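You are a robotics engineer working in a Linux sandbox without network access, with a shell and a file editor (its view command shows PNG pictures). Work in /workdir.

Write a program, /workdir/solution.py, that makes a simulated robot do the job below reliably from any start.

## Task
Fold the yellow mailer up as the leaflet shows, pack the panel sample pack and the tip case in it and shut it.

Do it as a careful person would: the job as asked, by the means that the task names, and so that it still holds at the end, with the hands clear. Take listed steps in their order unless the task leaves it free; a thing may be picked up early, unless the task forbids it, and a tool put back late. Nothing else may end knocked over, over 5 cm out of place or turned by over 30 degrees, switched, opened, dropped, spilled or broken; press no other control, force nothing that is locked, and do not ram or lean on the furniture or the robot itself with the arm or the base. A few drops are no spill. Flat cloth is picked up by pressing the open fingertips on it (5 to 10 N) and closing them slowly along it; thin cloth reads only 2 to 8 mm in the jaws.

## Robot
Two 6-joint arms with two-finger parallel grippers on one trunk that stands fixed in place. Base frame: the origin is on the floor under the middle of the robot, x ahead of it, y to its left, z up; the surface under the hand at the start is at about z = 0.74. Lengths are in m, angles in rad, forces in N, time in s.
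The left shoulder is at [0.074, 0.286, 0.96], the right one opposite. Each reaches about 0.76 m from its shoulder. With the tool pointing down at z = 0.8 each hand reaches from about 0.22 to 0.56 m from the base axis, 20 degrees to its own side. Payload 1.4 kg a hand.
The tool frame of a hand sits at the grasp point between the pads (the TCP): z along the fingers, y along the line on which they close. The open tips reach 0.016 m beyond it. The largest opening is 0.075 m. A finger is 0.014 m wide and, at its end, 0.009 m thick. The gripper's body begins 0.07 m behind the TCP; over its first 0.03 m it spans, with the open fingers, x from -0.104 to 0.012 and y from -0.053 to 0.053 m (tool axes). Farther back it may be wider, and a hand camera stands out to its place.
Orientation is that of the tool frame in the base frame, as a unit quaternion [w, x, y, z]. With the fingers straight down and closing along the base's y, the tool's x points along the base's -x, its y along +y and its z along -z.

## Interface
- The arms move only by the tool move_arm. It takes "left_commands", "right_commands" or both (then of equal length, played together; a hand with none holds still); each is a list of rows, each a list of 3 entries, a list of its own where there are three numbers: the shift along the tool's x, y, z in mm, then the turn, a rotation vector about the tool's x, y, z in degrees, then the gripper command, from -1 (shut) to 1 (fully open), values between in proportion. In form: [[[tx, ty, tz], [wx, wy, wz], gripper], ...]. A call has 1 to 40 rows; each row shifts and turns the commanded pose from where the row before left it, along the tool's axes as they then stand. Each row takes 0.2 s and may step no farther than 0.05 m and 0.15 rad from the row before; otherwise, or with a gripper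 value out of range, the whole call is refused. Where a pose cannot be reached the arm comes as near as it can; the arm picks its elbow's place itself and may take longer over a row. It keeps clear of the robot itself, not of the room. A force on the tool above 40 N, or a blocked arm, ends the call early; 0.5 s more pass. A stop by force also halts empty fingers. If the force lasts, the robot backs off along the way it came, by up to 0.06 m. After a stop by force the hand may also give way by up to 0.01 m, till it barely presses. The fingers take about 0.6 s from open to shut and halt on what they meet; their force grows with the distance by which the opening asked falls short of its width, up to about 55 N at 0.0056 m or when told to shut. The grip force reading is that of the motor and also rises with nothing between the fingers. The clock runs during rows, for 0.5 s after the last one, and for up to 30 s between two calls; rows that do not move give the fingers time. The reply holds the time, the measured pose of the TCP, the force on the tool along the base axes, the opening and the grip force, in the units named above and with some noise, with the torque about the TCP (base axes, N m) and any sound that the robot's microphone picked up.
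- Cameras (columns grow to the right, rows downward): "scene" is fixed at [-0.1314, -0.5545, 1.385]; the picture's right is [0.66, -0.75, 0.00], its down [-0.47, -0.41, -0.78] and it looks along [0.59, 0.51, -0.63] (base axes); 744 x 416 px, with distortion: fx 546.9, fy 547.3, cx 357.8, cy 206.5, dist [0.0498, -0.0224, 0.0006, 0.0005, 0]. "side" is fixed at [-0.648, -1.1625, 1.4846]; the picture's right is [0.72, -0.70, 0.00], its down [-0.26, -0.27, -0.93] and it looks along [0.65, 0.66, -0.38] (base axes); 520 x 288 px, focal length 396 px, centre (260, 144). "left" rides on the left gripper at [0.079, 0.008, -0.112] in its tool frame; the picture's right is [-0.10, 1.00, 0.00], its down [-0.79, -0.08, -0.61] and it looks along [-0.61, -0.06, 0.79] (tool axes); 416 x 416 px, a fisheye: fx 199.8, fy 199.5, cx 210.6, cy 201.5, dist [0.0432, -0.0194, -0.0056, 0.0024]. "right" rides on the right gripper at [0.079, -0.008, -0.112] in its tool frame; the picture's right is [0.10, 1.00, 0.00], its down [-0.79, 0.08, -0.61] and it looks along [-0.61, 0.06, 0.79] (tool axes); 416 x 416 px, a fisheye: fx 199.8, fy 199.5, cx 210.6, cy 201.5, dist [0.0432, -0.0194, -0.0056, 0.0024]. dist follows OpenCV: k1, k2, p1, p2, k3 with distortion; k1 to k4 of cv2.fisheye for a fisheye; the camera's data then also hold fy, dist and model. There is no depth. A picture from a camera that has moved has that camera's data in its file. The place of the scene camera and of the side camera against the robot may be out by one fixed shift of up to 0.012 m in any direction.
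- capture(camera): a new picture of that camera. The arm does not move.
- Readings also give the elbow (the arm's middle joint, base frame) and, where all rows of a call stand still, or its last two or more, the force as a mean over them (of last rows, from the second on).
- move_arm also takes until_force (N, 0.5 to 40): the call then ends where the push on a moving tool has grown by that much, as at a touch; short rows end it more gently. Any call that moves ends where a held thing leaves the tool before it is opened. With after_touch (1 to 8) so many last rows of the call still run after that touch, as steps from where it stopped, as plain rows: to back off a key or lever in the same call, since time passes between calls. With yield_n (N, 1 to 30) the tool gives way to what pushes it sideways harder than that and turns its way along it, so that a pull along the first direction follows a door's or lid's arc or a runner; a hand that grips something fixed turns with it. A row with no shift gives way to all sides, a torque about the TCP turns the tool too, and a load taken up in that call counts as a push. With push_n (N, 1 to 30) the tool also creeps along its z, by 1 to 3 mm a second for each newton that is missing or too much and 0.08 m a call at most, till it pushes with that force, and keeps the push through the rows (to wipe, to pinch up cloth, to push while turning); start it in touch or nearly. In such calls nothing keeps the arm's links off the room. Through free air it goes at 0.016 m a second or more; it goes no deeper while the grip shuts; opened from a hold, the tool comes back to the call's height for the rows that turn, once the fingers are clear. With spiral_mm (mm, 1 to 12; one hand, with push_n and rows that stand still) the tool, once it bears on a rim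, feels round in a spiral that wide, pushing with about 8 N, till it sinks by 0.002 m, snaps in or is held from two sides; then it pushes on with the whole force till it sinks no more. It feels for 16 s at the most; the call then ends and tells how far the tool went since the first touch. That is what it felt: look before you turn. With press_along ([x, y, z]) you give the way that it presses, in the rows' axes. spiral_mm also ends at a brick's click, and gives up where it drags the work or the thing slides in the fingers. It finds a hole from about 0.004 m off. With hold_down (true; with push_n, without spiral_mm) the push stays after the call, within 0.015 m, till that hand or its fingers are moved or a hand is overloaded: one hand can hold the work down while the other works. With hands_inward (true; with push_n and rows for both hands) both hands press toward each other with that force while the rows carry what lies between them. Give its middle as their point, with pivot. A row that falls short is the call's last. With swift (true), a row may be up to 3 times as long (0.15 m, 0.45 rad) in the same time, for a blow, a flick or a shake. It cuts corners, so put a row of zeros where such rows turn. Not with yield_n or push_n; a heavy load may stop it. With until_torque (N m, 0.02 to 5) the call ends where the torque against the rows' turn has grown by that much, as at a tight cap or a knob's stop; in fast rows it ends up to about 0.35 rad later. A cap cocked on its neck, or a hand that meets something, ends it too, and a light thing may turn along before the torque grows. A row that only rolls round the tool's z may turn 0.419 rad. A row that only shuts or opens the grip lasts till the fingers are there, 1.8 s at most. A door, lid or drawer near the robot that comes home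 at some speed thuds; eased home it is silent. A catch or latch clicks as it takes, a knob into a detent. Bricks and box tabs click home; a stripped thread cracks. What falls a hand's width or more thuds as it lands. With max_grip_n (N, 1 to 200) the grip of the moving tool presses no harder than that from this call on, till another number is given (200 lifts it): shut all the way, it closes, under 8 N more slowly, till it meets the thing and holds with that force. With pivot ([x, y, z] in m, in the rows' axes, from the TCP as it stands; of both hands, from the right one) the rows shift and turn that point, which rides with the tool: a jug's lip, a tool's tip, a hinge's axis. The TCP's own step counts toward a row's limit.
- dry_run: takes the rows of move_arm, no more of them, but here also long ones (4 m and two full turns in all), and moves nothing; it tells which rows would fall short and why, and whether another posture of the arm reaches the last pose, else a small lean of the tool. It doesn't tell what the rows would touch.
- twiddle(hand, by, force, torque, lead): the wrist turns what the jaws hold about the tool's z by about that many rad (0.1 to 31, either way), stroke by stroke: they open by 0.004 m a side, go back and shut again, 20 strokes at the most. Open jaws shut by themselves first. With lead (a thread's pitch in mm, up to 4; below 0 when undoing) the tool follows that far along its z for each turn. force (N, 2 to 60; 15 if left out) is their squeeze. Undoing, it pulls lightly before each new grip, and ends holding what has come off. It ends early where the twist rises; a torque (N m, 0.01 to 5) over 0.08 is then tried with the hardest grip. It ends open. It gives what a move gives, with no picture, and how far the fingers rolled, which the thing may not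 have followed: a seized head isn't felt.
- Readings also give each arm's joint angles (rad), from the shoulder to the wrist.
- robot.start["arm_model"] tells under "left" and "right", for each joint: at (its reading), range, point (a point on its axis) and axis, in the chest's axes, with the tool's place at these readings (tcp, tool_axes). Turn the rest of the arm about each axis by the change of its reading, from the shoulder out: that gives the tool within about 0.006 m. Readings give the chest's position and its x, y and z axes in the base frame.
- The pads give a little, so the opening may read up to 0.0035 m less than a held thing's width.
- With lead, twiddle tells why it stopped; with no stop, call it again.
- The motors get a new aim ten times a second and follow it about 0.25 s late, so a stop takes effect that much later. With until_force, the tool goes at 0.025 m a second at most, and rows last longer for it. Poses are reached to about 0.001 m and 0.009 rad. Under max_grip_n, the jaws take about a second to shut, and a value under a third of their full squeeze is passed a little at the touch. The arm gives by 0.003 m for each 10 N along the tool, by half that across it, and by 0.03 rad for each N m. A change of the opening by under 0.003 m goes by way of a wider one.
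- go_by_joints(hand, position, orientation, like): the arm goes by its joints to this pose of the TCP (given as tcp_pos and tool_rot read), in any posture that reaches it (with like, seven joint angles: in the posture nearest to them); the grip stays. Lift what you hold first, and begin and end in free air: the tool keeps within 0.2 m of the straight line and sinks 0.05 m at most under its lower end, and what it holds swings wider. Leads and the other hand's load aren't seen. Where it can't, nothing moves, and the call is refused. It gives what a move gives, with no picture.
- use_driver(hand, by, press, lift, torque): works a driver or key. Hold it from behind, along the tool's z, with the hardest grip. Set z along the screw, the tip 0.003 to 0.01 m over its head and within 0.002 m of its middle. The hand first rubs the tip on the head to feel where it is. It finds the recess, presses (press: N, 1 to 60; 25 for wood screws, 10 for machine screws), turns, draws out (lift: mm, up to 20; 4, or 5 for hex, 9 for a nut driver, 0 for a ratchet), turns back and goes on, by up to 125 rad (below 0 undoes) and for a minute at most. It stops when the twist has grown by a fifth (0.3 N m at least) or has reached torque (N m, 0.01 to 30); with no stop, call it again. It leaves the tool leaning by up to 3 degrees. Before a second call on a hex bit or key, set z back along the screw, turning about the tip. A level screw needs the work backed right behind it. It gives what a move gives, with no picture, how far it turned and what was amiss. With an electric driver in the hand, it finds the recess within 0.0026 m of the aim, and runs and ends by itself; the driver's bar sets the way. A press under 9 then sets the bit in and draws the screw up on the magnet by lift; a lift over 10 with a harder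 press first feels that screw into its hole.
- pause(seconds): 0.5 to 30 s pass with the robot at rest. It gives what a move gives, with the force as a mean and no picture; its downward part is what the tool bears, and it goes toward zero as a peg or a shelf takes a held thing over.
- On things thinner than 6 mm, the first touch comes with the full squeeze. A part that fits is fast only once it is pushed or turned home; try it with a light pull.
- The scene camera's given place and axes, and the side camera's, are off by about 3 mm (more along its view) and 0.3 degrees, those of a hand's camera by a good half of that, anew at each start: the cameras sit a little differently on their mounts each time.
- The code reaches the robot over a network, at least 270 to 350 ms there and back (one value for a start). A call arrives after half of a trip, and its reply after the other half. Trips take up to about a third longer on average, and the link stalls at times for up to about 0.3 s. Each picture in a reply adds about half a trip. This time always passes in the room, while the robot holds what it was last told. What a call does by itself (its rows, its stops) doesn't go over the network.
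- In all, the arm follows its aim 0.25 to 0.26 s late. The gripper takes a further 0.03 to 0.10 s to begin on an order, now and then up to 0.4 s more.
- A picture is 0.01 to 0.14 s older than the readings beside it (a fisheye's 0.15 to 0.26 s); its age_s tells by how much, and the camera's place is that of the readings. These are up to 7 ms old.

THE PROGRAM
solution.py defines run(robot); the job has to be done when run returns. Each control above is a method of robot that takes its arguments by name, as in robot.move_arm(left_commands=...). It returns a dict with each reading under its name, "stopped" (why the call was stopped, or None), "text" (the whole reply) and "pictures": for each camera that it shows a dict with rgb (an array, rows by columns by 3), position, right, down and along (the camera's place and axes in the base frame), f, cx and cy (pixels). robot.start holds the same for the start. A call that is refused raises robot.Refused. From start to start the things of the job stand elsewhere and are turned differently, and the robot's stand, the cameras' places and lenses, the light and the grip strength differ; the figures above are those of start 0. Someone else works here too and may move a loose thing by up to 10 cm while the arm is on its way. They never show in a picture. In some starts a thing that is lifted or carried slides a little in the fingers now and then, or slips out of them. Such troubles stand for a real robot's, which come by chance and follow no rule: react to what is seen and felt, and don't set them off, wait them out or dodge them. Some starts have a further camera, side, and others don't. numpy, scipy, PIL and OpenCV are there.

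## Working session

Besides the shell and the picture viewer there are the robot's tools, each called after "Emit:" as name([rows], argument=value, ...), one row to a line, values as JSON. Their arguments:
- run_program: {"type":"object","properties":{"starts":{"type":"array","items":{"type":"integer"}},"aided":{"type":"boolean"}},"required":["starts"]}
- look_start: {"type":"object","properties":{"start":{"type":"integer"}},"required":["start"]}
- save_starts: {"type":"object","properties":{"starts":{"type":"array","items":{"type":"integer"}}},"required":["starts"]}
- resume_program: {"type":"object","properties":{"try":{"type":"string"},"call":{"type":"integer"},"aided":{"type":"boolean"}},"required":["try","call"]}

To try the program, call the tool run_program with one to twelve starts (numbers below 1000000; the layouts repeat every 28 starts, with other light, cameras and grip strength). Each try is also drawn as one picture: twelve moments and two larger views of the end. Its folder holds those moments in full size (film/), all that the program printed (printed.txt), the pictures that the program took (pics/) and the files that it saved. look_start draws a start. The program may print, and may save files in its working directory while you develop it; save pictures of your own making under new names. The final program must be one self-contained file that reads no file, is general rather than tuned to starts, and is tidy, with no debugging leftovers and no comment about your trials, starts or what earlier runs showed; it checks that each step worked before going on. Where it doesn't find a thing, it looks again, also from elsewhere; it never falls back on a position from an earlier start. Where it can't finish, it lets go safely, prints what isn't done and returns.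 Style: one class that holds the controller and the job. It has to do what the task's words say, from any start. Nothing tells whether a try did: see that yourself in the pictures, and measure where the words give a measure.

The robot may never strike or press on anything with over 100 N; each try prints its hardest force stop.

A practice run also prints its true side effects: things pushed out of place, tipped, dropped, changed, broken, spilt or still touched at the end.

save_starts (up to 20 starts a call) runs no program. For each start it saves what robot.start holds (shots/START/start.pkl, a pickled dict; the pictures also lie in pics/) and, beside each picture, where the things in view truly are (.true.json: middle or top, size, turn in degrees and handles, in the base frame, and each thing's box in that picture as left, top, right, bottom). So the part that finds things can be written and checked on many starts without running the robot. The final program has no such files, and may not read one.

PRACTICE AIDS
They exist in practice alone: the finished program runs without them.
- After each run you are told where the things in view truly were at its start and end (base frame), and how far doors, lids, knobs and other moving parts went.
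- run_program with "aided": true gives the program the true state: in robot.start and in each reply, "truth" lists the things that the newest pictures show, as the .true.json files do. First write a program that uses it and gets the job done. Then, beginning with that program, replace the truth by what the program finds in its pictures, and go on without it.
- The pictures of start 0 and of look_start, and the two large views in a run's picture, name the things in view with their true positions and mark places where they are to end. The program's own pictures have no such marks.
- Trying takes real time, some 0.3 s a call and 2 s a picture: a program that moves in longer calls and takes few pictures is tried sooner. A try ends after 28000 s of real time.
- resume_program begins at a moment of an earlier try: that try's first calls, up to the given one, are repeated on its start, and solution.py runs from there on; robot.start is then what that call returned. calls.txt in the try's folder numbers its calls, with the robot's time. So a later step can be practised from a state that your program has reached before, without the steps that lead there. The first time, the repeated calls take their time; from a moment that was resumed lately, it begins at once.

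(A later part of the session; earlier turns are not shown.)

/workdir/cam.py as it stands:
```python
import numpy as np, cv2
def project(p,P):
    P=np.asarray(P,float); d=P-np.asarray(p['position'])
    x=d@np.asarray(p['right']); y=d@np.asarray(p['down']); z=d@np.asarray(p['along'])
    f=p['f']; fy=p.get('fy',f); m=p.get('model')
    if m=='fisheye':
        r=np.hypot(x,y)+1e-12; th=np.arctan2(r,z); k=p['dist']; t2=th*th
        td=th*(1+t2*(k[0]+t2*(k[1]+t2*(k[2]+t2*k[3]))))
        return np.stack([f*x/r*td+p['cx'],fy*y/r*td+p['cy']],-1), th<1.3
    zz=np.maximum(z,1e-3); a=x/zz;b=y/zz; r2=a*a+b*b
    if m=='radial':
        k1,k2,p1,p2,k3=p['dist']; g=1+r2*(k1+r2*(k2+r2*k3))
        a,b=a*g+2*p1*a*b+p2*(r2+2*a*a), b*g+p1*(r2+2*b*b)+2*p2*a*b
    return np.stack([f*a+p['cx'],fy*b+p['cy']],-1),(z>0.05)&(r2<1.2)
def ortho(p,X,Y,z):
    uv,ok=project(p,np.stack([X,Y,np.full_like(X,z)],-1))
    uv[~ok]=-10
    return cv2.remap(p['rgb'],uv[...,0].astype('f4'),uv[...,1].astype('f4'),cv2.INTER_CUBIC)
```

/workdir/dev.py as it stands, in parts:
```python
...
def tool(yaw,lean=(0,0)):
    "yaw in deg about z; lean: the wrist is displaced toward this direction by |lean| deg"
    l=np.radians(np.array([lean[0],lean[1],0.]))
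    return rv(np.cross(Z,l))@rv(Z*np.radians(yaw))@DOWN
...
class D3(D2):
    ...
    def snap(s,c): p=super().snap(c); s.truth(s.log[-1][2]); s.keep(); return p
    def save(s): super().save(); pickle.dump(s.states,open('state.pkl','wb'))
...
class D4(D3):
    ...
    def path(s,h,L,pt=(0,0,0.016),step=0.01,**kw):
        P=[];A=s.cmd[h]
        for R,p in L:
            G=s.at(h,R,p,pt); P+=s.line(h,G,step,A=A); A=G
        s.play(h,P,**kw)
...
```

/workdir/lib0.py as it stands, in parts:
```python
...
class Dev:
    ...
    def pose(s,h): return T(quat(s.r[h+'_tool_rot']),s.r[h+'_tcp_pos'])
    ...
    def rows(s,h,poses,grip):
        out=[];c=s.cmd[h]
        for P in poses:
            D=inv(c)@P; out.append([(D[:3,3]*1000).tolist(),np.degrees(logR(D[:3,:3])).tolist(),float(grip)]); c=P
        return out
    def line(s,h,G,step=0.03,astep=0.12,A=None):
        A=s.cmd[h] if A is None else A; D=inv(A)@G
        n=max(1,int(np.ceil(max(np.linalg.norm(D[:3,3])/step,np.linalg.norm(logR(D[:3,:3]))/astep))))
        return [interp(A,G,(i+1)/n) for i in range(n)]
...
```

View /workdir/v/a.png

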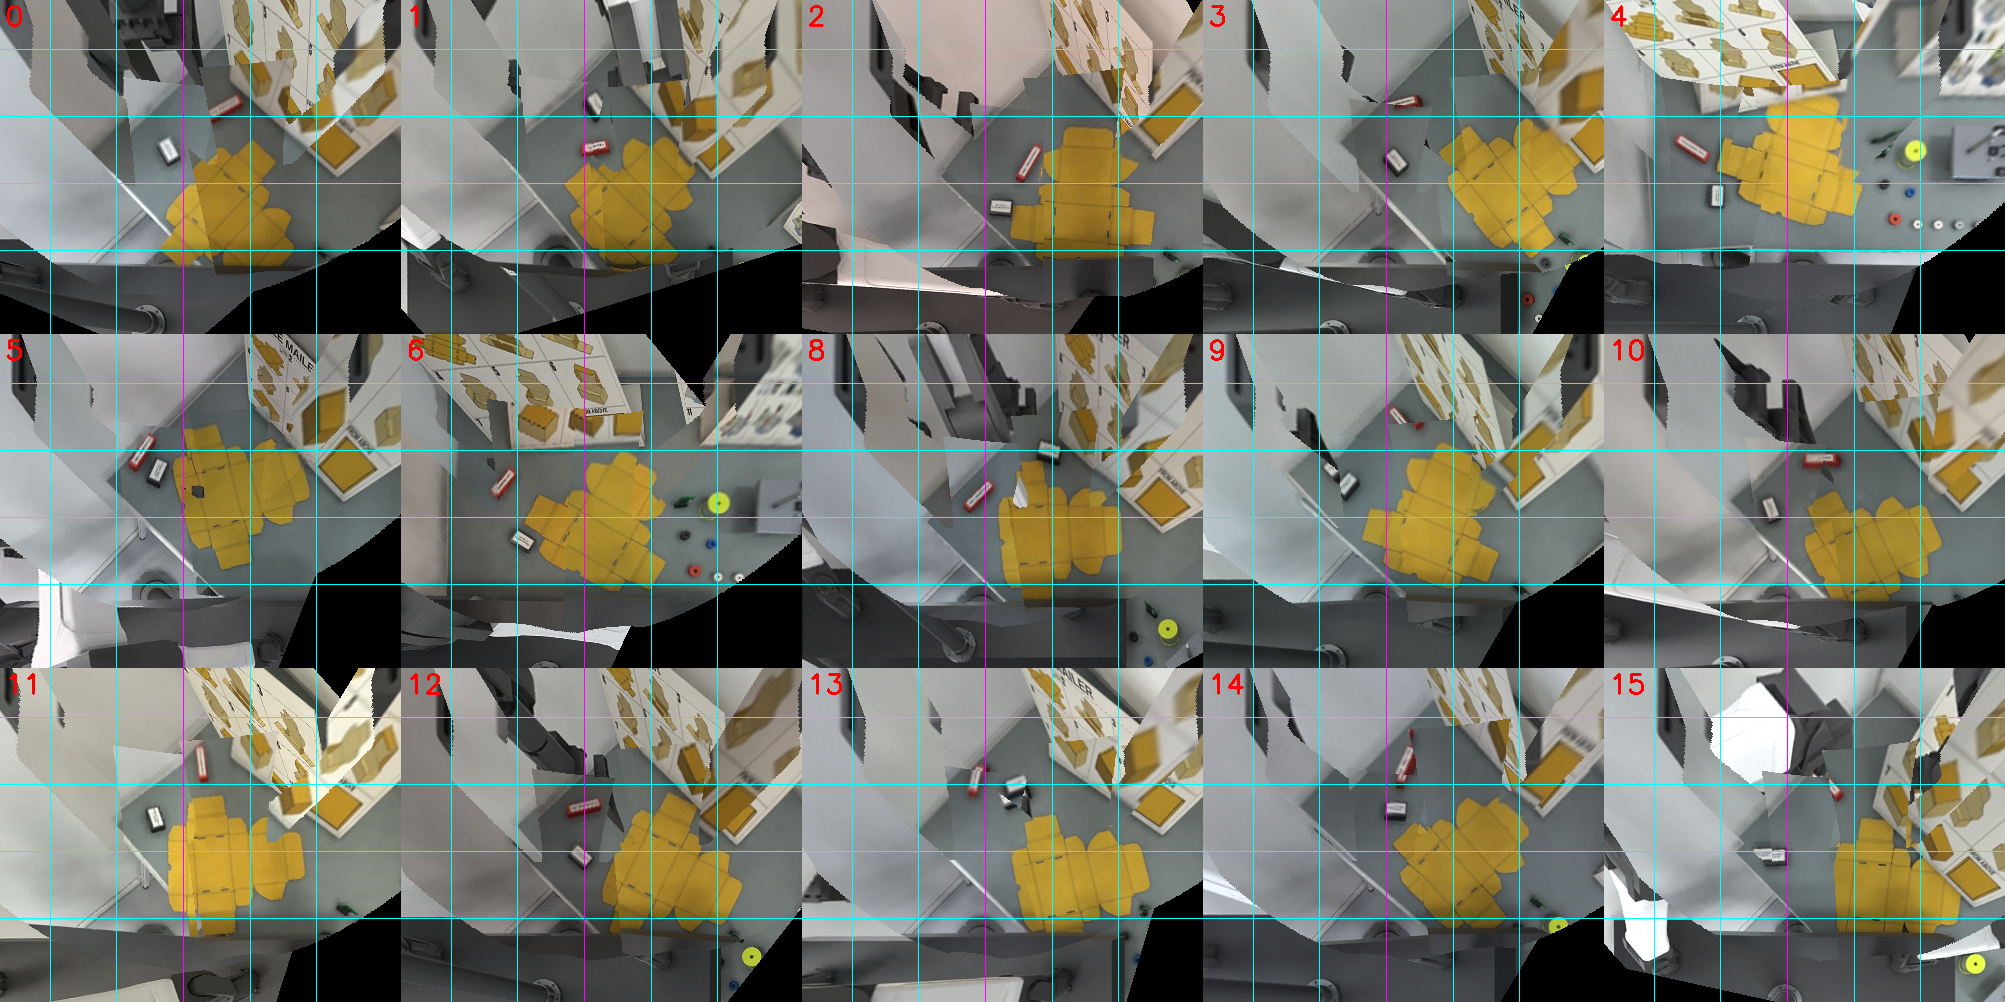

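```bash
cd /workdir; python ov.py 16 17 18 19 20 21 22 23 24 25 26 27 28 29
```

```text
(no output)
```

View /workdir/v/a.png

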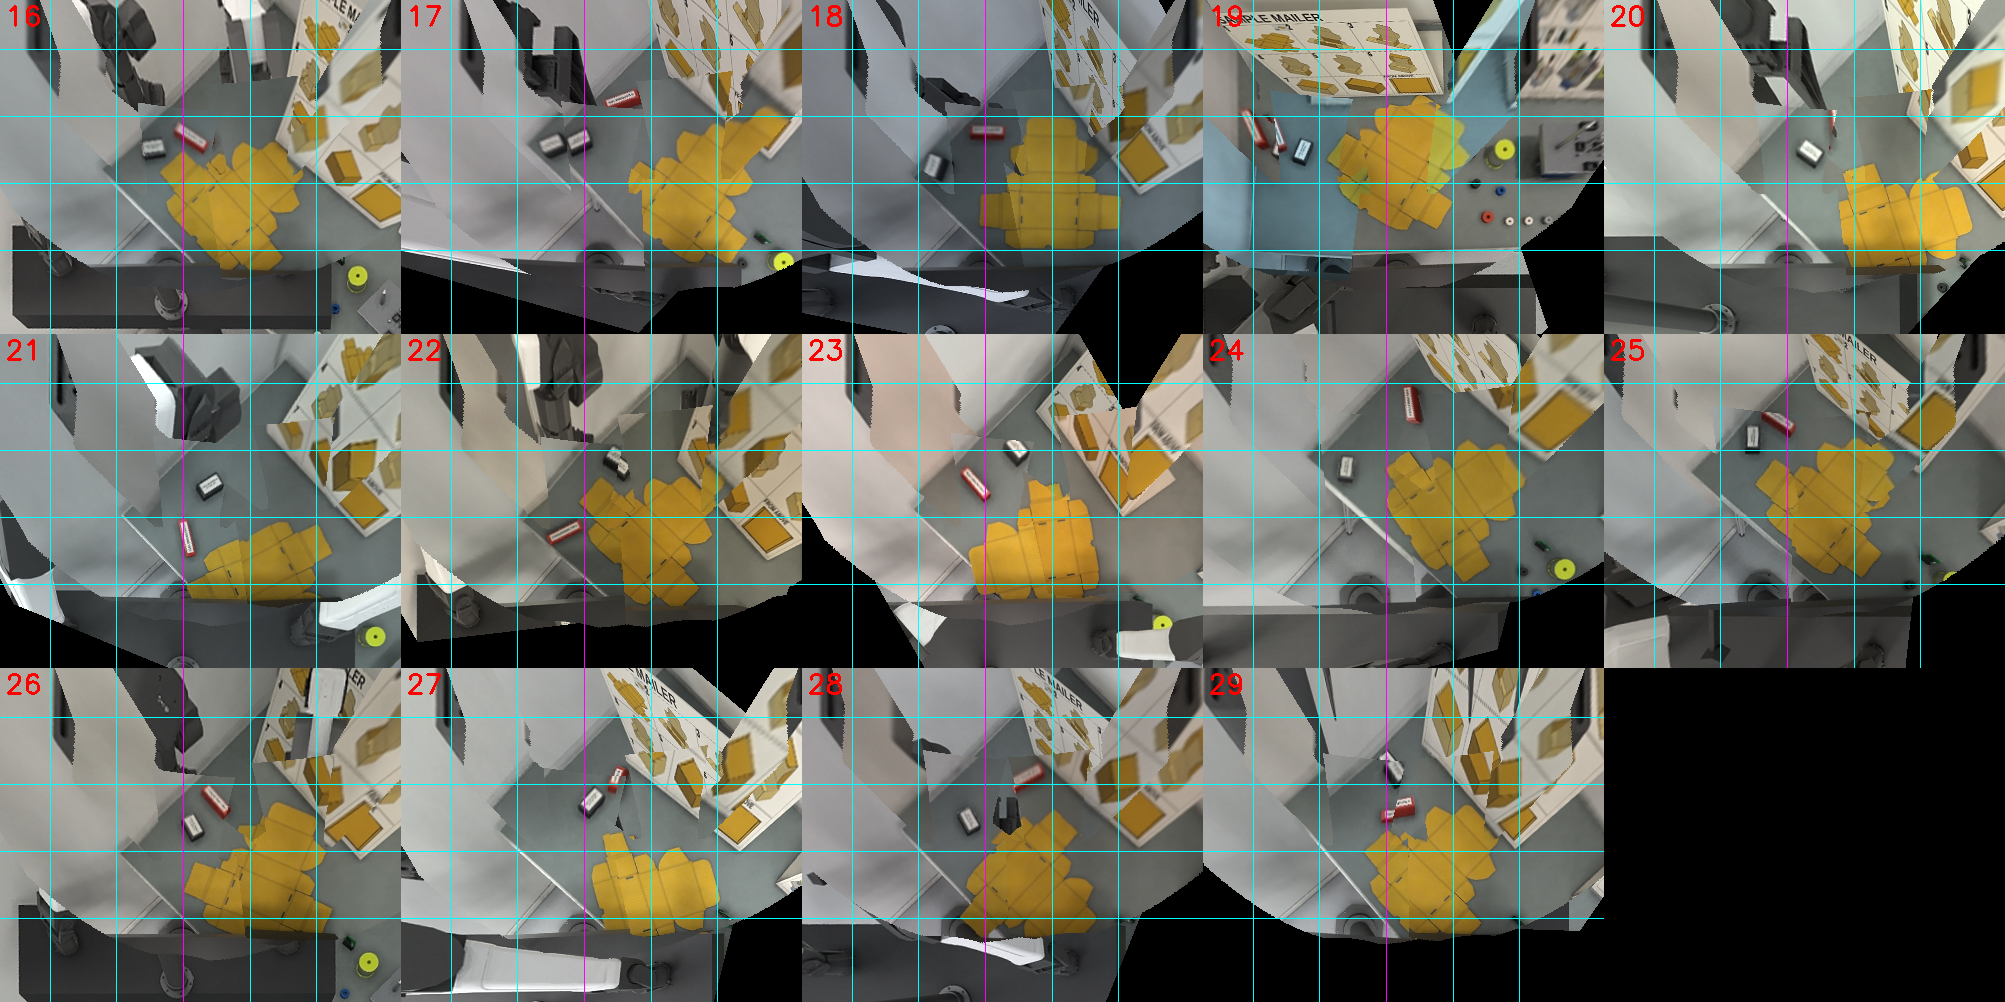

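```bash
cd /workdir
cat cal4.py; python - <<'E'
import pickle,numpy as np
np.set_printoptions(suppress=True,precision=4,linewidth=200)
C=pickle.load(open('/workdir/cal6.pkl','rb')); print(C)
L=pickle.load(open('/workdir/runs/007_start6/log.pkl','rb')); print(L[0][1]['arm_model']['right']); print([k for k in L[0][1]])
E
cat runs/007_start6/solution.py
```

```text
from flat import *
np.set_printoptions(suppress=True,precision=1,linewidth=170)
out=pickle.load(open('cal.pkl','rb')); run='007_start6'; P={}
for h in ('right','left'):
  kin,B,D=out[run,h]
  for d in D: d['tau']=grav(kin,d['q'])
  sig=np.r_[[.04]*6,[.001]*3,[.003]*3,[.004,.004,.004,.02,.02,.004]]
  def res(y,raw=False):
    R=[]
    for d in D:
        G=kin.fk(d['q']+y[:6]+y[12:18]*d['tau'])@T(rv(y[9:12]),y[6:9]); Mt=d['Mt']
        R.append(np.r_[(Mt-G)[:3,3]/.001,logR(Mt[:3,:3]@G[:3,:3].T)/.005])
    return np.array(R) if raw else np.r_[np.ravel(R),y/sig]
  r=least_squares(res,np.zeros(18),x_scale=sig); R=res(r.x,True); P[h]=r.x
  print(h,np.round(np.sqrt((R**2).mean(0))*[1,1,1,.286,.286,.286],2).tolist(),r.x*1000)
pickle.dump(P,open('cal6.pkl','wb'))
{'right': array([-0.0057, -0.0052, -0.0069, -0.0195, -0.0225, -0.0544,  0.0013,  0.0035, -0.0011,  0.0005, -0.0035, -0.0017,  0.    ,  0.0007,  0.0043,  0.0065,  0.0004,  0.    ]), 'left': array([-0.0167, -0.0019,  0.0058,  0.0068, -0.0065,  0.0071,  0.0002,  0.0008,  0.    , -0.0012, -0.0005, -0.0004,  0.    ,  0.001 , -0.0006,  0.0176,  0.0061,  0.    ])}
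{'at': [0.77178, 0.31416, 0.0, 1.35752, 1.46747, 1.57429, 0.77109], 'range': [[-2.58309, 3.01942], [-1.53589, 2.05949], [0.0, 0.0], [0.03491, 3.05433], [-1.53589, 1.53589], [0.03491, 3.10669], [-2.05949, 2.05949]], 'point': [[0.06, -0.3, -0.0409], [0.0743, -0.286, 0.0], [0.0743, -0.286, 0.0], [0.1328, -0.2291, 0.2511], [0.3118, -0.0549, 0.2861], [0.3402, -0.0273, 0.2122], [0.3121, -0.0548, 0.1768]], 'axis': [[0.0, 0.0, 1.0], [-0.6974, 0.7167, 0.0], [0.0, 0.0, 0.0], [-0.6974, 0.7167, 0.0], [-0.6974, 0.7167, 0.0], [-0.7166, -0.6974, -0.0026], [0.0042, -0.0007, -1.0]], 'slides': [False, False, False, False, False, False, False], 'tcp': [0.2686, -0.055, 0.0457], 'tool_axes': [[-1.0, -0.0008, -0.0042], [-0.0008, 1.0, -0.0007], [0.0042, -0.0007, -1.0]]}
['stopped', 'text', 't', 'left_tcp_pos', 'left_tool_rot', 'left_ft_force', 'left_wrist_torque', 'left_gripper_width', 'left_grasp_force', 'left_joint angles', 'left_elbow', 'right_tcp_pos', 'right_tool_rot', 'right_ft_force', 'right_wrist_torque', 'right_gripper_width', 'right_grasp_force', 'right_joint angles', 'right_elbow', 'chest position', 'chest axes', 'truth', 'pictures', 'arm_model']
import sys; sys.path.insert(0,'/workdir')
from dev import *
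def run(robot):
  d=D3(robot); y0=-d.boxyaw(); rng=np.random.default_rng(1)
  try:
   for h,o in (('right','left'),('left','right')):
    sg=1 if o=='left' else -1
    d.go(o,T(DOWN,(0.3,0.33*sg,0.97)),grip=-1)
    n=0
    while n<26:
        R=tool(y0+rng.uniform(-110,110)-40*sg*-1,rng.normal(0,20,2))
        p=np.r_[rng.uniform(-80,80),rng.uniform(-60,100),rng.uniform(50,130)]
        G=d.at(h,R,p); ok=G[0,3]>0.26 and (G@[0.09,0,-0.12,1])[0]>0.19 and (G@[-0.1,0,-0.08,1])[0]<0.52 and (G@[0.09,0,-0.12,1])[0]<0.52 and -R[2,2]>0.75
        if not ok: continue
        q=d.q(h)
        for P in d.line(h,G):
            q,e=d.kin[h].ik(P,q,0.05); ok&=e<1e-3
        if not ok: continue
        d.go(h,G,grip=-1 if n<20 else 1,wait=1); d.snap(h); n+=1
        if n%6==0: d.snap('scene')
  finally: d.save()
```

```bash
cd /workdir; cat > solution.py <<'E'
import sys,time; sys.path.insert(0,'/workdir')
from dev import *
def run(robot):
  d=D3(robot); rng=np.random.default_rng(1); out=[]
  def ok(h,G,q):
      q,e=d.kin[h].ik(G,q,0.05); return e<1e-3,q
  def probe(h,G0,dirn,kind):
      P=d.line(h,G0,0.15,0.5); n0=len(P); P+=[T(p=dirn*0.006*i)@G0 for i in range(1,41-n0)]
      q=d.q(h); Q=[]
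      for p in P:
          g,q=ok(h,p,q)
          if not g: break
          Q.append(q)
      if len(Q)<n0+15: return False
      P=P[:len(Q)]
      r=robot.dry_run(**{h+'_commands':d.rows(h,P,d.grip[h])})
      out.append(dict(kind=kind,h=h,P=P,Q=Q,n0=n0,r=r,q={k:d.q(k) for k in d.kin},grip=dict(d.grip)))
      if len(out)<4: print(r)
      return True
  try:
    d.go('left',T(DOWN,(0.3,0.33,0.97)),grip=-1); d.go('right',T(DOWN,(0.36,-0.33,0.9)),grip=-1)
    n=0
    while n<60:
        G0=T(tool(rng.uniform(-120,120),rng.normal(0,22,2)),(0.36,rng.uniform(-.35,0.05),rng.uniform(.76,.92)))
        n+=probe('right',G0,np.array([-1.,0,0]),'body')
    for k in range(14):
        while True:
            G=T(tool(rng.uniform(-150,50),(rng.uniform(-30,5),rng.uniform(0,45))),(0.36,0.0,0.83))
            q=d.q('left'); g=True
            for p in d.line('left',G): a,q=ok('left',p,q); g&=a
            if g and (G@[0.09,0,-0.12,1])[0]>0.2: break
        d.go('left',G,grip=1 if k%2 else -1); n=0
        while n<14:
            a=rng.uniform(-.6,.6); dirn=np.array([np.sin(a),np.cos(a),0])
            G0=T(tool(rng.uniform(-110,110),(rng.uniform(-30,10),-rng.uniform(0,45))),np.array([0.36+rng.uniform(-.04,.04),0,.83+rng.uniform(-.03,.06)])-0.2*dirn)
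            n+=probe('right',G0,dirn,'arm')
  finally: d.save(); pickle.dump(out,open('guard.pkl','wb'))
E
```

```text
(no output)
```

Emit:
run_program(starts=[6], aided=true)

```text
start 6: the program ran to its end; ended at 162 s after 272 calls; force stops 0; side effects: none; picture: runs/028_start6/film.png
truly, at the start (base frame, m): yellow mailer middle [0.323, -0.022, 0.741], turned -117.0 degrees; panel sample pack middle [0.323, 0.189, 0.749], turned 59.0 degrees; yellow mailer inside top [0.327, -0.024, 0.743], turned -117.0 degrees; tip case middle [0.482, 0.252, 0.748], turned -38.0 degrees; yellow mailer right front ear middle [0.2, -0.081, 0.741], turned to -0.0 degrees (shut 90.0, open 0.0); yellow mailer front wall middle [0.249, 0.016, 0.741], turned to 0.0 degrees (shut 90.0, open 0.0); yellow mailer right outer wall middle [0.269, -0.127, 0.741], turned to -0.0 degrees (shut 90.0, open 0.0); yellow mailer right wall top middle [0.254, -0.156, 0.741], turned to 0.0 degrees (shut 90.0, open 0.0); yellow mailer left front ear middle [0.3, 0.112, 0.741], turned to -0.0 degrees (shut 90.0, open 0.0); yellow mailer right back ear middle [0.346, -0.156, 0.741], turned to 0.0 degrees (shut 90.0, open 0.0); yellow mailer back wall middle [0.397, -0.061, 0.741], turned to -0.0 degrees (shut 90.0, open 0.0); yellow mailer right inner wall middle [0.239, -0.185, 0.741], turned to 0.0 degrees (shut 90.0, open 0.0); yellow mailer left wall top middle [0.392, 0.112, 0.741], turned to 0.0 degrees (shut 90.0, open 0.0); yellow mailer left inner wall middle [0.407, 0.141, 0.741], turned to 0.0 degrees (shut 90.0, open 0.0); yellow mailer left outer wall middle [0.377, 0.083, 0.741], turned to -0.0 degrees (shut 90.0, open 0.0); yellow mailer left back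 ear middle [0.446, 0.037, 0.741], turned to 0.0 degrees (shut 90.0, open 0.0)
truly, at the end (base frame, m): yellow mailer middle [0.323, -0.022, 0.741], turned -117.0 degrees; panel sample pack middle [0.323, 0.189, 0.749], turned 59.0 degrees; yellow mailer inside top [0.327, -0.024, 0.743], turned -117.0 degrees; tip case middle [0.482, 0.252, 0.748], turned -38.0 degrees; yellow mailer back wall middle [0.397, -0.061, 0.741], turned to -0.0 degrees (shut 90.0, open 0.0); yellow mailer left outer wall middle [0.377, 0.083, 0.741], turned to -0.0 degrees (shut 90.0, open 0.0); yellow mailer left back ear middle [0.446, 0.037, 0.741], turned to 0.0 degrees (shut 90.0, open 0.0); yellow mailer front wall middle [0.249, 0.016, 0.741], turned to 0.0 degrees (shut 90.0, open 0.0); yellow mailer left wall top middle [0.392, 0.112, 0.741], turned to 0.0 degrees (shut 90.0, open 0.0); yellow mailer left front ear middle [0.3, 0.112, 0.741], turned to -0.0 degrees (shut 90.0, open 0.0); wire spool middle [0.425, -0.35, 0.757], turned -90.0 degrees; brake nut middle [0.345, -0.28, 0.747], turned -90.0 degrees; pressure washer middle [0.325, -0.36, 0.744], turned -90.0 degrees; yellow mailer left inner wall middle [0.407, 0.141, 0.741], turned to 0.0 degrees (shut 90.0, open 0.0); yellow mailer lid middle [0.47, -0.098, 0.741], turned to -0.0 degrees (shut 90.0, open 0.0); driver card middle [0.435, -0.265, 0.76], turned -85.0 degrees
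truly, parts that move: yellow mailer right front ear turns from 90 (shut) to 0 (open) degrees: -0 at the start, -0 to -0 on the way, -0 at the end; yellow mailer front wall turns from 90 (shut) to 0 (open) degrees: 0 at the start, 0 to 0 on the way, 0 at the end; yellow mailer right outer wall turns from 90 (shut) to 0 (open) degrees: -0 at the start, -0 to -0 on the way, -0 at the end; yellow mailer right wall top turns from 90 (shut) to 0 (open) degrees: 0 at the start, 0 to 0 on the way, 0 at the end; yellow mailer left front ear turns from 90 (shut) to 0 (open) degrees: -0 at the start, -0 to -0 on the way, -0 at the end; yellow mailer right back ear turns from 90 (shut) to 0 (open) degrees: 0 at the start, 0 to 0 on the way, 0 at the end; yellow mailer back wall turns from 90 (shut) to 0 (open) degrees: -0 at the start, -0 to -0 on the way, -0 at the end; yellow mailer right inner wall turns from 90 (shut) to 0 (open) degrees: 0 at the start, 0 to 0 on the way, 0 at the end
 0.108, 0.003], 'yaw': -117.0, 'tilt': 0, 'foot_top_z': [0.74, 0.743]}, {'name': 'panel sample pack', 'centre': [0.323, 0.189, 0.749], 'size': [0.066, 0.044, 0.018], 'yaw': 59.0, 'tilt': 0, 'foot_top_z': [0.74, 0.758]}, {'name': 'yellow mailer inside', 'top': [0.327, -0.024, 0.743], 'size': [0.132, 0.081], 'yaw': -117.0}, {'name': 'tip case', 'centre': [0.482, 0.252, 0.748], 'size': [0.104, 0.026, 0.017], 'yaw': -38.0, 'tilt': 0, 'foot_top_z': [0.74, 0.757]}, {'name': 'wire spool', 'centre': [0.425, -0.35, 0.757], 'size': [0.056, 0.054, 0.034], 'yaw': -90.0, 'tilt': 0, 'foot_top_z': [0.74, 0.774]}, {'name': 'brake nut', 'centre': [0.345, -0.28, 0.747], 'size': [0.025, 0.025, 0.014], 'yaw': -90.0, 'tilt': 0, 'foot_top_z': [0.74, 0.754]}, {'name': 'pressure washer', 'centre': [0.325, -0.36, 0.744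], 'size': [0.026, 0.025, 0.008], 'yaw': -90.0, 'tilt': 0, 'foot_top_z': [0.74, 0.748]}, {'name': 'driver card', 'centre': [0.435, -0.265, 0.76], 'size': [0.04, 0.012, 0.04], 'yaw': -85.0, 'tilt': 0, 'foot_top_z': [0.74, 0.78]}, {'name': 'brake disc', 'centre': [0.245, -0.315, 0.744], 'size': [0.034, 0.034, 0.008], 'yaw': -90.0, 'tilt': 0, 'foot_top_z': [0.74, 0.748]}, {'name': 'feed gear', 'centre': [0.23, -0.38, 0.744], 'size': [0.023, 0.023, 0.009], 'yaw': -90.0, 'tilt': 0, 'foot_top_z': [0.74, 0.749]}, {'name': 'yellow mailer right lid wing', 'centre': [0.425, -0.186, 0.741], 'handles': [[0.426, -0.209, 0.741]], 'moves': 'turns', 'axis': [-0.89, 0.46, 0.0], 'pivot': [0.433, -0.166, 0.741], 'now': 0.0, 'shut_open': [90.0, 0.0]}, {'name': 'feed gear', 'centre': [0.23, -0.44, 0.744], 'size': [0.023, 0.023, 0.009], 'yaw': -90.0, 'tilt': 0, 'foot_top_z': [0.74, 0.749]}, {'name': 'yellow mailer right back ear', 'centre': [0.346, -0.156, 0.741], 'handles': [[0.334, -0.171, 0.741]], 'moves': 'turns', 'axis': [-0.89, 0.46, 0.0], 'pivot': [0.359, -0.136, 0.741], 'now': 0.0, 'shut_open': [90.0, 0.0]}, {'name': 'yellow mailer right inner wall', 'centre': [0.239, -0.185, 0.741], 'handles': [[0.229, -0.204, 0.741]], 'moves': 'turns', 'axis': [-0.89, 0.46, 0.0], 'pivot': [0.252, -0.159, 0.741], 'now': 0.0, 'shut_open': [90.0, 0.0]}, {'name': 'yellow mailer right wall top', 'centre': [0.254, -0.156, 0.741], 'moves': 'turns', 'axis': [-0.89, 0.46, 0.0], 'pivot': [0.256, -0.153, 0.741], 'now': 0.0, 'shut_open': [90.0, 0.0]}, {'name': 'feed roller', 'centre': [0.23, -0.5, 0.745], 'size': [0.023, 0.023, 0.011], 'yaw': -90.0, 'tilt': 0, 'foot_top_z': [0.74, 0.751]}], 'pictures': {}}
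```

```bash
cd /workdir; python - <<'E'
import pickle,re,collections
O=pickle.load(open('runs/028_start6/guard.pkl','rb'))
print(O[0]['r'].keys())
for i in (0,1,70,71,100): print(O[i]['n0'],O[i]['r']['text'][:500]); print()
print(collections.Counter(re.sub(r'[-\d.]+','#',o['r']['text'])[:160] for o in O).most_common(8))
E
```

```text
dict_keys(['stopped', 'text', 'right hand would fall short', 'truth', 'pictures'])
2 right hand would fall short: row 16, 17, 18, 19, 20, 21, 22, 23, 24, 25, 26, 27, 28, 29, 30, 31, 32, 33, 34, 35, 36, 37, 38, 39, 40 (row 16: the arm would meet the robot's body; short by 0.008 m and 0.0 rad; no clear posture reaches the last pose from here)

3 right hand would fall short: row 34, 35, 36, 37, 38, 39, 40 (row 34: the arm would meet the robot's body; short by 0.004 m and 0.0 rad; no clear posture reaches the last pose from here)

3 right hand would fall short: row 33, 34, 35, 36, 37, 38, 39, 40 (row 33: the arm would meet the other arm; short by 0.009 m and 0.0 rad; no clear posture reaches the last pose from here; it does with the tool turned by [0.489, -0.157, -0.035] rad about the base axes)

3 right hand would fall short: row 15, 16, 17, 18, 19, 20, 21, 22, 23, 24, 25, 26, 27, 28, 29, 30, 31, 32, 33, 34, 35, 36, 37, 38, 39, 40 (row 15: the arm would meet the other arm; short by 0.006 m and 0.0 rad; no clear posture reaches the last pose from here; it does with the tool turned by [-0.227, -0.436, -0.157] rad about the base axes)

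3 every row is in reach

[('every row is in reach', 48), ('right hand would fall short: row #, #, #, #, #, #, #, # (row #: the arm would meet the other arm; short by # m and # rad; no clear posture reaches the last pose', 10), ("right hand would fall short: row #, #, #, #, #, #, # (row #: the arm would meet the robot's body; short by # m and # rad; no clear posture reaches the last pose", 9), ('right hand would fall short: row #, #, #, #, # (row #: the arm would meet the other arm; short by # m and # rad; no clear posture reaches the last pose from her', 9), ('right hand would fall short: row #, #, #, #, #, #, #, #, #, #, #, #, #, #, #, #, #, #, # (row #: the arm would meet the other arm; short by # m and # rad; no cl', 8), ('right hand would fall short: row #, #, #, #, #, # (row #: the arm would meet the other arm; short by # m and # rad; no clear posture reaches the last pose from ', 8), ('right hand would fall short: row # (row #: the arm would meet the other arm; short by # m and # rad; no clear posture reaches the last pose from here; it does w', 8), ("right hand would fall short: row #, #, #, #, #, #, #, # (row #: the arm would meet the robot's body; short by # m and # rad; no clear posture reaches the last p", 7)]
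```

```bash
cd /workdir; cat > guard.py <<'E'
from dev import *
import re
O=pickle.load(open('runs/028_start6/guard.pkl','rb')); S=pickle.load(open('runs/028_start6/log.pkl','rb'))[0][1]
kin={h:Kin(S['arm_model'][h]) for h in ('left','right')}
D={'arm':[],'body':[]}; free=[]
for o in O:
    m=re.search(r'\(row (\d+): the arm would meet (the other arm|the robot)',o['r']['text'])
    if not m: free.append((o['kind'],o['Q'][-1],o['q']['left'])); continue
    k=int(m[1])-1
    if k<=o['n0']: continue
    D['arm' if 'other' in m[2] else 'body'].append(((o['Q'][k]+o['Q'][k-1])/2,o['q']['left'],o['grip']['left']))
if __name__=='__main__':
  print(len(D['arm']),len(D['body']),len(free))
  for q,_,_ in D['body'][:40]:
    M,_,P=kin['right'].fk(q,True); f=lambda p:((M@np.r_[np.array(p)/1000,1])[[0,2]]*1000).round().astype(int)
    print('tcp',f((0,0,0)),'cam',f((79,0,-112)),'body',f((-44,0,-85)),'w',f((-44,0,-140)),'y',round(M[1,3],2))
E
python guard.py
```

```text
157 48 48
tcp [279 764] cam [183 851] body [302 857] w [291 910] y -0.13
tcp [177 809] cam [160 902] body [217 895] w [228 946] y -0.03
tcp [213 802] cam [137 916] body [257 885] w [258 939] y -0.27
tcp [153 915] cam [  99 1012] body [ 173 1006] w [ 169 1061] y -0.29
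tcp [201 770] cam [241 858] body [216 861] w [230 913] y -0.17
tcp [237 894] cam [131 950] body [230 990] w [ 205 1037] y -0.25
tcp [207 891] cam [ 132 1006] body [254 974] w [ 256 1029] y -0.29
tcp [177 791] cam [133 886] body [219 876] w [226 928] y -0.03
tcp [171 854] cam [216 966] body [212 923] w [237 971] y -0.18
tcp [147 893] cam [ 121 1022] body [205 962] w [ 221 1014] y -0.27
tcp [201 811] cam [252 929] body [210 883] w [224 934] y -0.2
tcp [171 802] cam [157 931] body [227 869] w [246 920] y -0.35
tcp [201 876] cam [ 67 893] body [164 962] w [122 998] y -0.2
tcp [177 799] cam [133 928] body [223 864] w [231 916] y 0.05
tcp [231 810] cam [125 896] body [237 883] w [217 928] y -0.24
tcp [183 840] cam [114 925] body [175 931] w [157 983] y -0.07
tcp [213 784] cam [167 883] body [215 874] w [206 928] y -0.14
tcp [195 780] cam [255 858] body [208 873] w [225 923] y -0.01
tcp [183 895] cam [105 974] body [176 987] w [ 158 1038] y -0.26
tcp [321 843] cam [191 868] body [286 930] w [245 968] y -0.07
tcp [135 918] cam [  89 1015] body [ 173 1005] w [ 178 1058] y -0.27
tcp [195 821] cam [134 918] body [196 910] w [183 964] y -0.2
tcp [171 806] cam [ 99 899] body [220 871] w [224 915] y 0.04
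tcp [159 877] cam [ 114 1006] body [214 938] w [225 987] y -0.01
tcp [177 772] cam [121 881] body [229 852] w [237 905] y -0.25
tcp [183 858] cam [170 964] body [137 935] w [117 986] y -0.14
tcp [189 875] cam [199 991] body [164 956] w [ 157 1011] y -0.29
tcp [195 791] cam [142 913] body [217 865] w [214 918] y -0.28
tcp [213 802] cam [118 901] body [228 876] w [214 924] y -0.25
tcp [219 822] cam [234 927] body [191 908] w [183 962] y -0.29
tcp [201 770] cam [223 872] body [214 857] w [223 911] y -0.02
tcp [207 764] cam [238 838] body [217 858] w [227 909] y -0.28
tcp [171 848] cam [168 970] body [216 921] w [232 973] y -0.24
tcp [171 850] cam [ 74 945] body [198 936] w [188 988] y -0.2
tcp [273 782] cam [176 860] body [292 875] w [279 926] y -0.27
tcp [231 852] cam [215 976] body [190 920] w [171 971] y -0.24
tcp [177 860] cam [199 995] body [190 912] w [200 959] y -0.28
tcp [177 837] cam [232 956] body [220 841] w [248 867] y -0.14
tcp [267 906] cam [146 962] body [ 264 1001] w [ 237 1048] y -0.24
tcp [183 820] cam [ 75 900] body [200 913] w [183 964] y -0.16
```

```bash
cd /workdir; cat > guard2.py <<'E'
from guard import *
from scipy.optimize import least_squares
A=[(kin['right'].fk(q),kin['left'].fk(ql),g) for q,ql,g in D['arm']]
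MR=np.array([a[0] for a in A]); ML=np.array([a[1] for a in A]); g=np.array([a[2] for a in A])
d=np.linalg.norm(MR[:,:3,3]-ML[:,:3,3],axis=1)*1000
print('tcp dist pct',np.percentile(d,[0,5,25,50,75,95,100]), 'closed',np.sort(d[g<0])[:12],'open',np.sort(d[g>0])[:12])
FR=np.array([kin['right'].fk(q) for k,q,ql in free if k=='arm']); FL=np.array([kin['left'].fk(ql) for k,q,ql in free if k=='arm'])
print('free',np.sort(np.linalg.norm(FR[:,:3,3]-FL[:,:3,3],axis=1)*1000))
def dist(x,MR,ML,soft=1.0):
    S=x.reshape(-1,4); C=np.c_[S[:,:3]/1000,np.ones(len(S))]
    a=np.einsum('nij,kj->nki',MR,C)[...,:3]; b=np.einsum('nij,kj->nki',ML,C*[1,1,1,1])[...,:3]
    dd=np.linalg.norm(a[:,:,None]-b[:,None],axis=-1)*1000-S[:,3][:,None]-S[:,3][None]
    dd=dd.reshape(len(a),-1); m=dd.min(1); return m-soft*np.log(np.exp(-(dd-m[:,None])/soft).sum(1))
x0=np.array([(0,0,0,25),(-20,0,-40,40),(-44,0,-90,60),(-75,0,-80,45),(79,0,-112,35),(-44,0,-150,45),(-44,0,-200,45),(-20,35,-70,30),(-20,-35,-70,30)],float).ravel()
for s in (5,2,.5):
    r=least_squares(lambda x:np.r_[dist(x,MR,ML,s),np.minimum(dist(x,FR,FL,s),0),(x-x0)*.03],x0 if s==5 else r.x,loss='soft_l1',f_scale=2)
print(r.x.reshape(-1,4)); e=dist(r.x,MR,ML,.5); print(np.percentile(e,[0,5,25,50,75,95,100]),e[g<0].mean(),e[g>0].mean())
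E
python guard2.py
```

```text
tcp dist pct [  9.8  23.2  41.2  74.2 118.7 167.5 186.6] closed [15.4 19.1 19.3 22.6 28.  28.6 28.6 35.2 35.9 37.9 38.1 38.9] open [ 9.8 12.4 20.1 22.6 23.3 25.2 27.4 28.2 28.6 28.9 30.3 30.4]
free [ 20.7  24.6  26.7  28.8  30.5  30.9  32.4  33.1  35.2  35.8  36.5  37.1  37.2  37.8  39.9  40.8  43.4  44.8  48.3  50.6  53.6  58.7  62.4  63.   64.2  65.1  66.2  68.2  69.5  70.9  72.3  96.3  97.7
 105.9 105.9 109.1]
[[  49.2   62.4  -17.4   20.4]
 [ -77.1   28.   -21.7   11.2]
 [-108.7   -7.1 -129.9   13.5]
 [ -78.5   51.   -83.    11.3]
 [ 167.6  -13.   -99.4  -30. ]
 [ -10.    12.5  -97.9    8.6]
 [ -44.9    6.2 -208.3   77.8]
 [ -48.4   63.4   -2.3   15.3]
 [ -61.1  -54.2 -107.1   20.9]]
[-25.   -8.9  -2.6   0.2   3.3  12.6  27.9] 0.48182945667638166 0.8736083454117262
```

```bash
cd /workdir; ls runs/028_start6/film runs/007_start6/pics | head -40; python - <<'E'
import cv2,glob,numpy as np
f=sorted(glob.glob('runs/028_start6/film/*.png')); I=[cv2.imread(x) for x in f]; print(I[0].shape)
cv2.imwrite('v/a.png',np.vstack([np.hstack([I[i] for i in r]) for r in ((3,5),(7,9))]))
E
```

```text
runs/007_start6/pics:
000_left.json
000_left.png
000_right.json
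000_right.png
000_scene.json
000_scene.png
000_side.json
000_side.png
004_right.json
004_right.png
006_right.json
006_right.png
009_right.json
009_right.png
011_right.json
011_right.png
014_right.json
014_right.png
016_right.json
016_right.png
018_scene.json
018_scene.png
020_right.json
020_right.png
023_right.json
023_right.png
025_right.json
025_right.png
028_right.json
028_right.png
030_right.json
030_right.png
033_right.json
033_right.png
034_scene.json
034_scene.png
037_right.json
037_right.png
040_right.json
(400, 640, 3)
```

View /workdir/v/a.png

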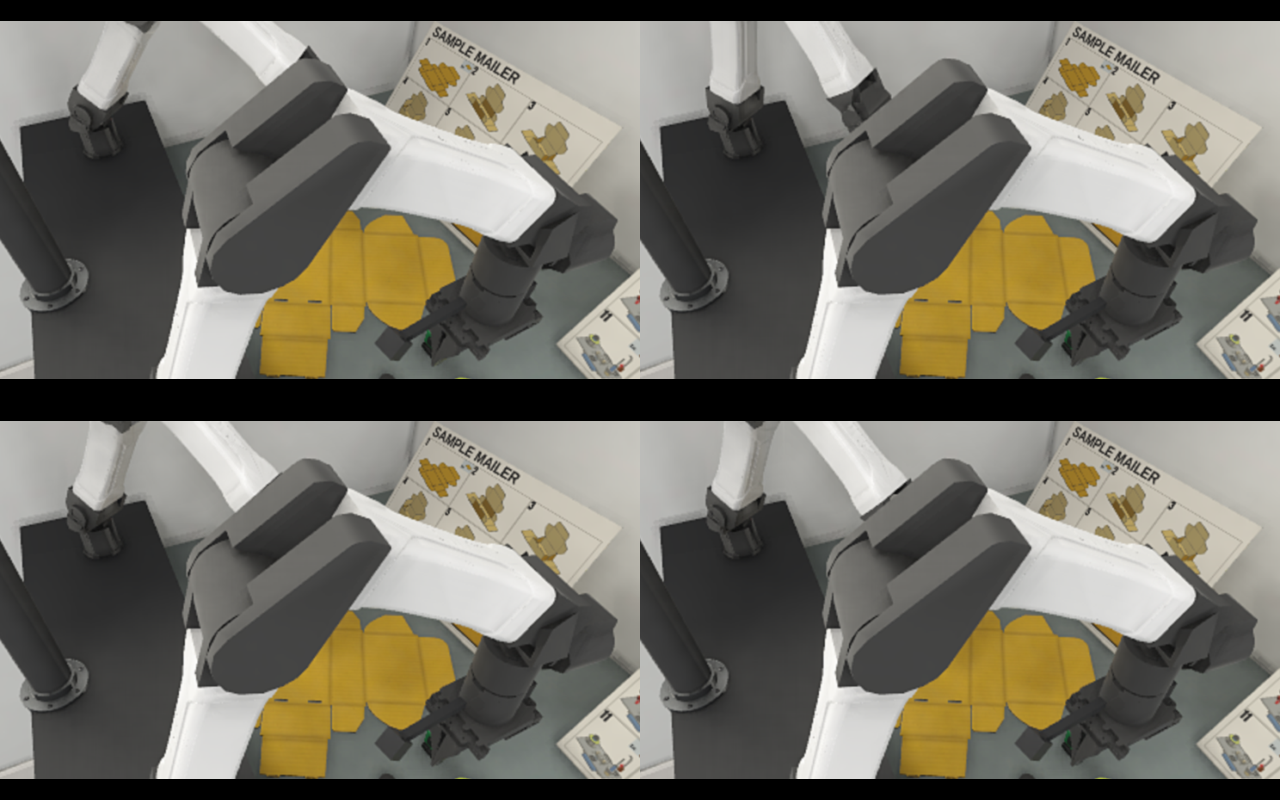

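```bash
cd /workdir; cat > solution.py <<'E'
import sys,time; sys.path.insert(0,'/workdir')
from dev import *
def run(robot):
  d=D3(robot)
  try:
    d.go('right',T(DOWN,(0.36,-0.14,0.84)),grip=-1)
    d.go('left',T(tool(-90,(0,35)),(0.36,0.06,0.84)),grip=1)
    for g in (-1,1):
      for yaw in ((-80,0,45,90) if g<0 else (90,0)):
        d.go('right',T(tool(yaw),(0.36,-0.14,0.84)),grip=g,wait=3); d.snap('left')
  finally: d.save()
E
cat > hand.py <<'E'
import numpy as np
def box(x,y,z): return np.array([(a,b,c) for a in x for b in y for c in z],float)
def cyl(c,r,z): return np.array([(c+r*np.cos(a),r*np.sin(a),k) for a in np.arange(8)*np.pi/4 for k in z])
def parts(w,sg=1):
    P=[]
    for s in (1,-1):
        P.append(np.array([(x,s*(w/2+y),z) for x,y,z in [(7,0,16),(7,9,16),(-7,0,16),(-7,9,16),(12,0,-70),(12,22,-70),(-60,0,-70),(-60,22,-70)]]))
    P+=[box((-104,12),(-53,53),(-70,-100)),cyl(-44,30,(-100,-190)),box((66,92),(8*sg-13,8*sg+13),(-100,-125))]
    return P
E
```

```text
(no output)
```

Emit:
run_program(starts=[6])

```text
start 6: the program crashed; ended at 0 s after 0 calls; force stops 0; side effects: none; picture: runs/029_start6/film.png
truly, at the start (base frame, m): yellow mailer middle [0.323, -0.022, 0.741], turned -117.0 degrees; panel sample pack middle [0.323, 0.189, 0.749], turned 59.0 degrees; yellow mailer inside top [0.327, -0.024, 0.743], turned -117.0 degrees; tip case middle [0.482, 0.252, 0.748], turned -38.0 degrees; yellow mailer right front ear middle [0.2, -0.081, 0.741], turned to -0.0 degrees (shut 90.0, open 0.0); yellow mailer front wall middle [0.249, 0.016, 0.741], turned to 0.0 degrees (shut 90.0, open 0.0); yellow mailer right outer wall middle [0.269, -0.127, 0.741], turned to -0.0 degrees (shut 90.0, open 0.0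); yellow mailer right wall top middle [0.254, -0.156, 0.741], turned to 0.0 degrees (shut 90.0, open 0.0); yellow mailer left front ear middle [0.3, 0.112, 0.741], turned to -0.0 degrees (shut 90.0, open 0.0); yellow mailer right back ear middle [0.346, -0.156, 0.741], turned to 0.0 degrees (shut 90.0, open 0.0); yellow mailer back wall middle [0.397, -0.061, 0.741], turned to -0.0 degrees (shut 90.0, open 0.0); yellow mailer right inner wall middle [0.239, -0.185, 0.741], turned to 0.0 degrees (shut 90.0, open 0.0); yellow mailer left wall top middle [0.392, 0.112, 0.741], turned to 0.0 degrees (shut 90.0, open 0.0); yellow mailer left inner wall middle [0.407, 0.141, 0.741], turned to 0.0 degrees (shut 90.0, open 0.0); yellow mailer left outer wall middle [0.377, 0.083, 0.741], turned to -0.0 degrees (shut 90.0, open 0.0); yellow mailer left back ear middle [0.446, 0.037, 0.741], turned to 0.0 degrees (shut 90.0, open 0.0)
truly, at the end (base frame, m): yellow mailer middle [0.323, -0.022, 0.741], turned -117.0 degrees; panel sample pack middle [0.323, 0.189, 0.749], turned 59.0 degrees; yellow mailer inside top [0.327, -0.024, 0.743], turned -117.0 degrees; tip case middle [0.482, 0.252, 0.748], turned -38.0 degrees; yellow mailer right front ear middle [0.2, -0.081, 0.741], turned to -0.0 degrees (shut 90.0, open 0.0); yellow mailer front wall middle [0.249, 0.016, 0.741], turned to 0.0 degrees (shut 90.0, open 0.0); yellow mailer right outer wall middle [0.269, -0.127, 0.741], turned to -0.0 degrees (shut 90.0, open 0.0); yellow mailer right wall top middle [0.254, -0.156, 0.741], turned to 0.0 degrees (shut 90.0, open 0.0); yellow mailer left front ear middle [0.3, 0.112, 0.741], turned to -0.0 degrees (shut 90.0, open 0.0); yellow mailer right back ear middle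 [0.346, -0.156, 0.741], turned to 0.0 degrees (shut 90.0, open 0.0); yellow mailer back wall middle [0.397, -0.061, 0.741], turned to -0.0 degrees (shut 90.0, open 0.0); yellow mailer right inner wall middle [0.239, -0.185, 0.741], turned to 0.0 degrees (shut 90.0, open 0.0); yellow mailer left wall top middle [0.392, 0.112, 0.741], turned to 0.0 degrees (shut 90.0, open 0.0); yellow mailer left inner wall middle [0.407, 0.141, 0.741], turned to 0.0 degrees (shut 90.0, open 0.0); yellow mailer left outer wall middle [0.377, 0.083, 0.741], turned to -0.0 degrees (shut 90.0, open 0.0); yellow mailer left back ear middle [0.446, 0.037, 0.741], turned to 0.0 degrees (shut 90.0, open 0.0)
truly, parts that move: yellow mailer right front ear turns from 90 (shut) to 0 (open) degrees: -0 at the start, -0 to -0 on the way, -0 at the end; yellow mailer front wall turns from 90 (shut) to 0 (open) degrees: 0 at the start, 0 to 0 on the way, 0 at the end; yellow mailer right outer wall turns from 90 (shut) to 0 (open) degrees: -0 at the start, -0 to -0 on the way, -0 at the end; yellow mailer right wall top turns from 90 (shut) to 0 (open) degrees: 0 at the start, 0 to 0 on the way, 0 at the end; yellow mailer left front ear turns from 90 (shut) to 0 (open) degrees: -0 at the start, -0 to -0 on the way, -0 at the end; yellow mailer right back ear turns from 90 (shut) to 0 (open) degrees: 0 at the start, 0 to 0 on the way, 0 at the end; yellow mailer back wall turns from 90 (shut) to 0 (open) degrees: -0 at the start, -0 to -0 on the way, -0 at the end; yellow mailer right inner wall turns from 90 (shut) to 0 (open) degrees: 0 at the start, 0 to 0 on the way, 0 at the end
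Traceback (most recent call last):
  File "solution.py", line 4, in run
    d=D3(robot)
  File "/workdir/dev.py", line 42, in __init__
    if run is None: super().__init__(robot); s.keep(); return
                                             ~~~~~~^^
  File "/workdir/dev.py", line 50, in keep
    s.states[s.ncall()]=copy.deepcopy({k:getattr(s,k) for k in ('kin','cmd','grip','dp','dR','ang','B','th','tilt','last')})
                                         ~~~~~~~^^^^^
AttributeError: 'D3' object has no attribute 'tilt'
```

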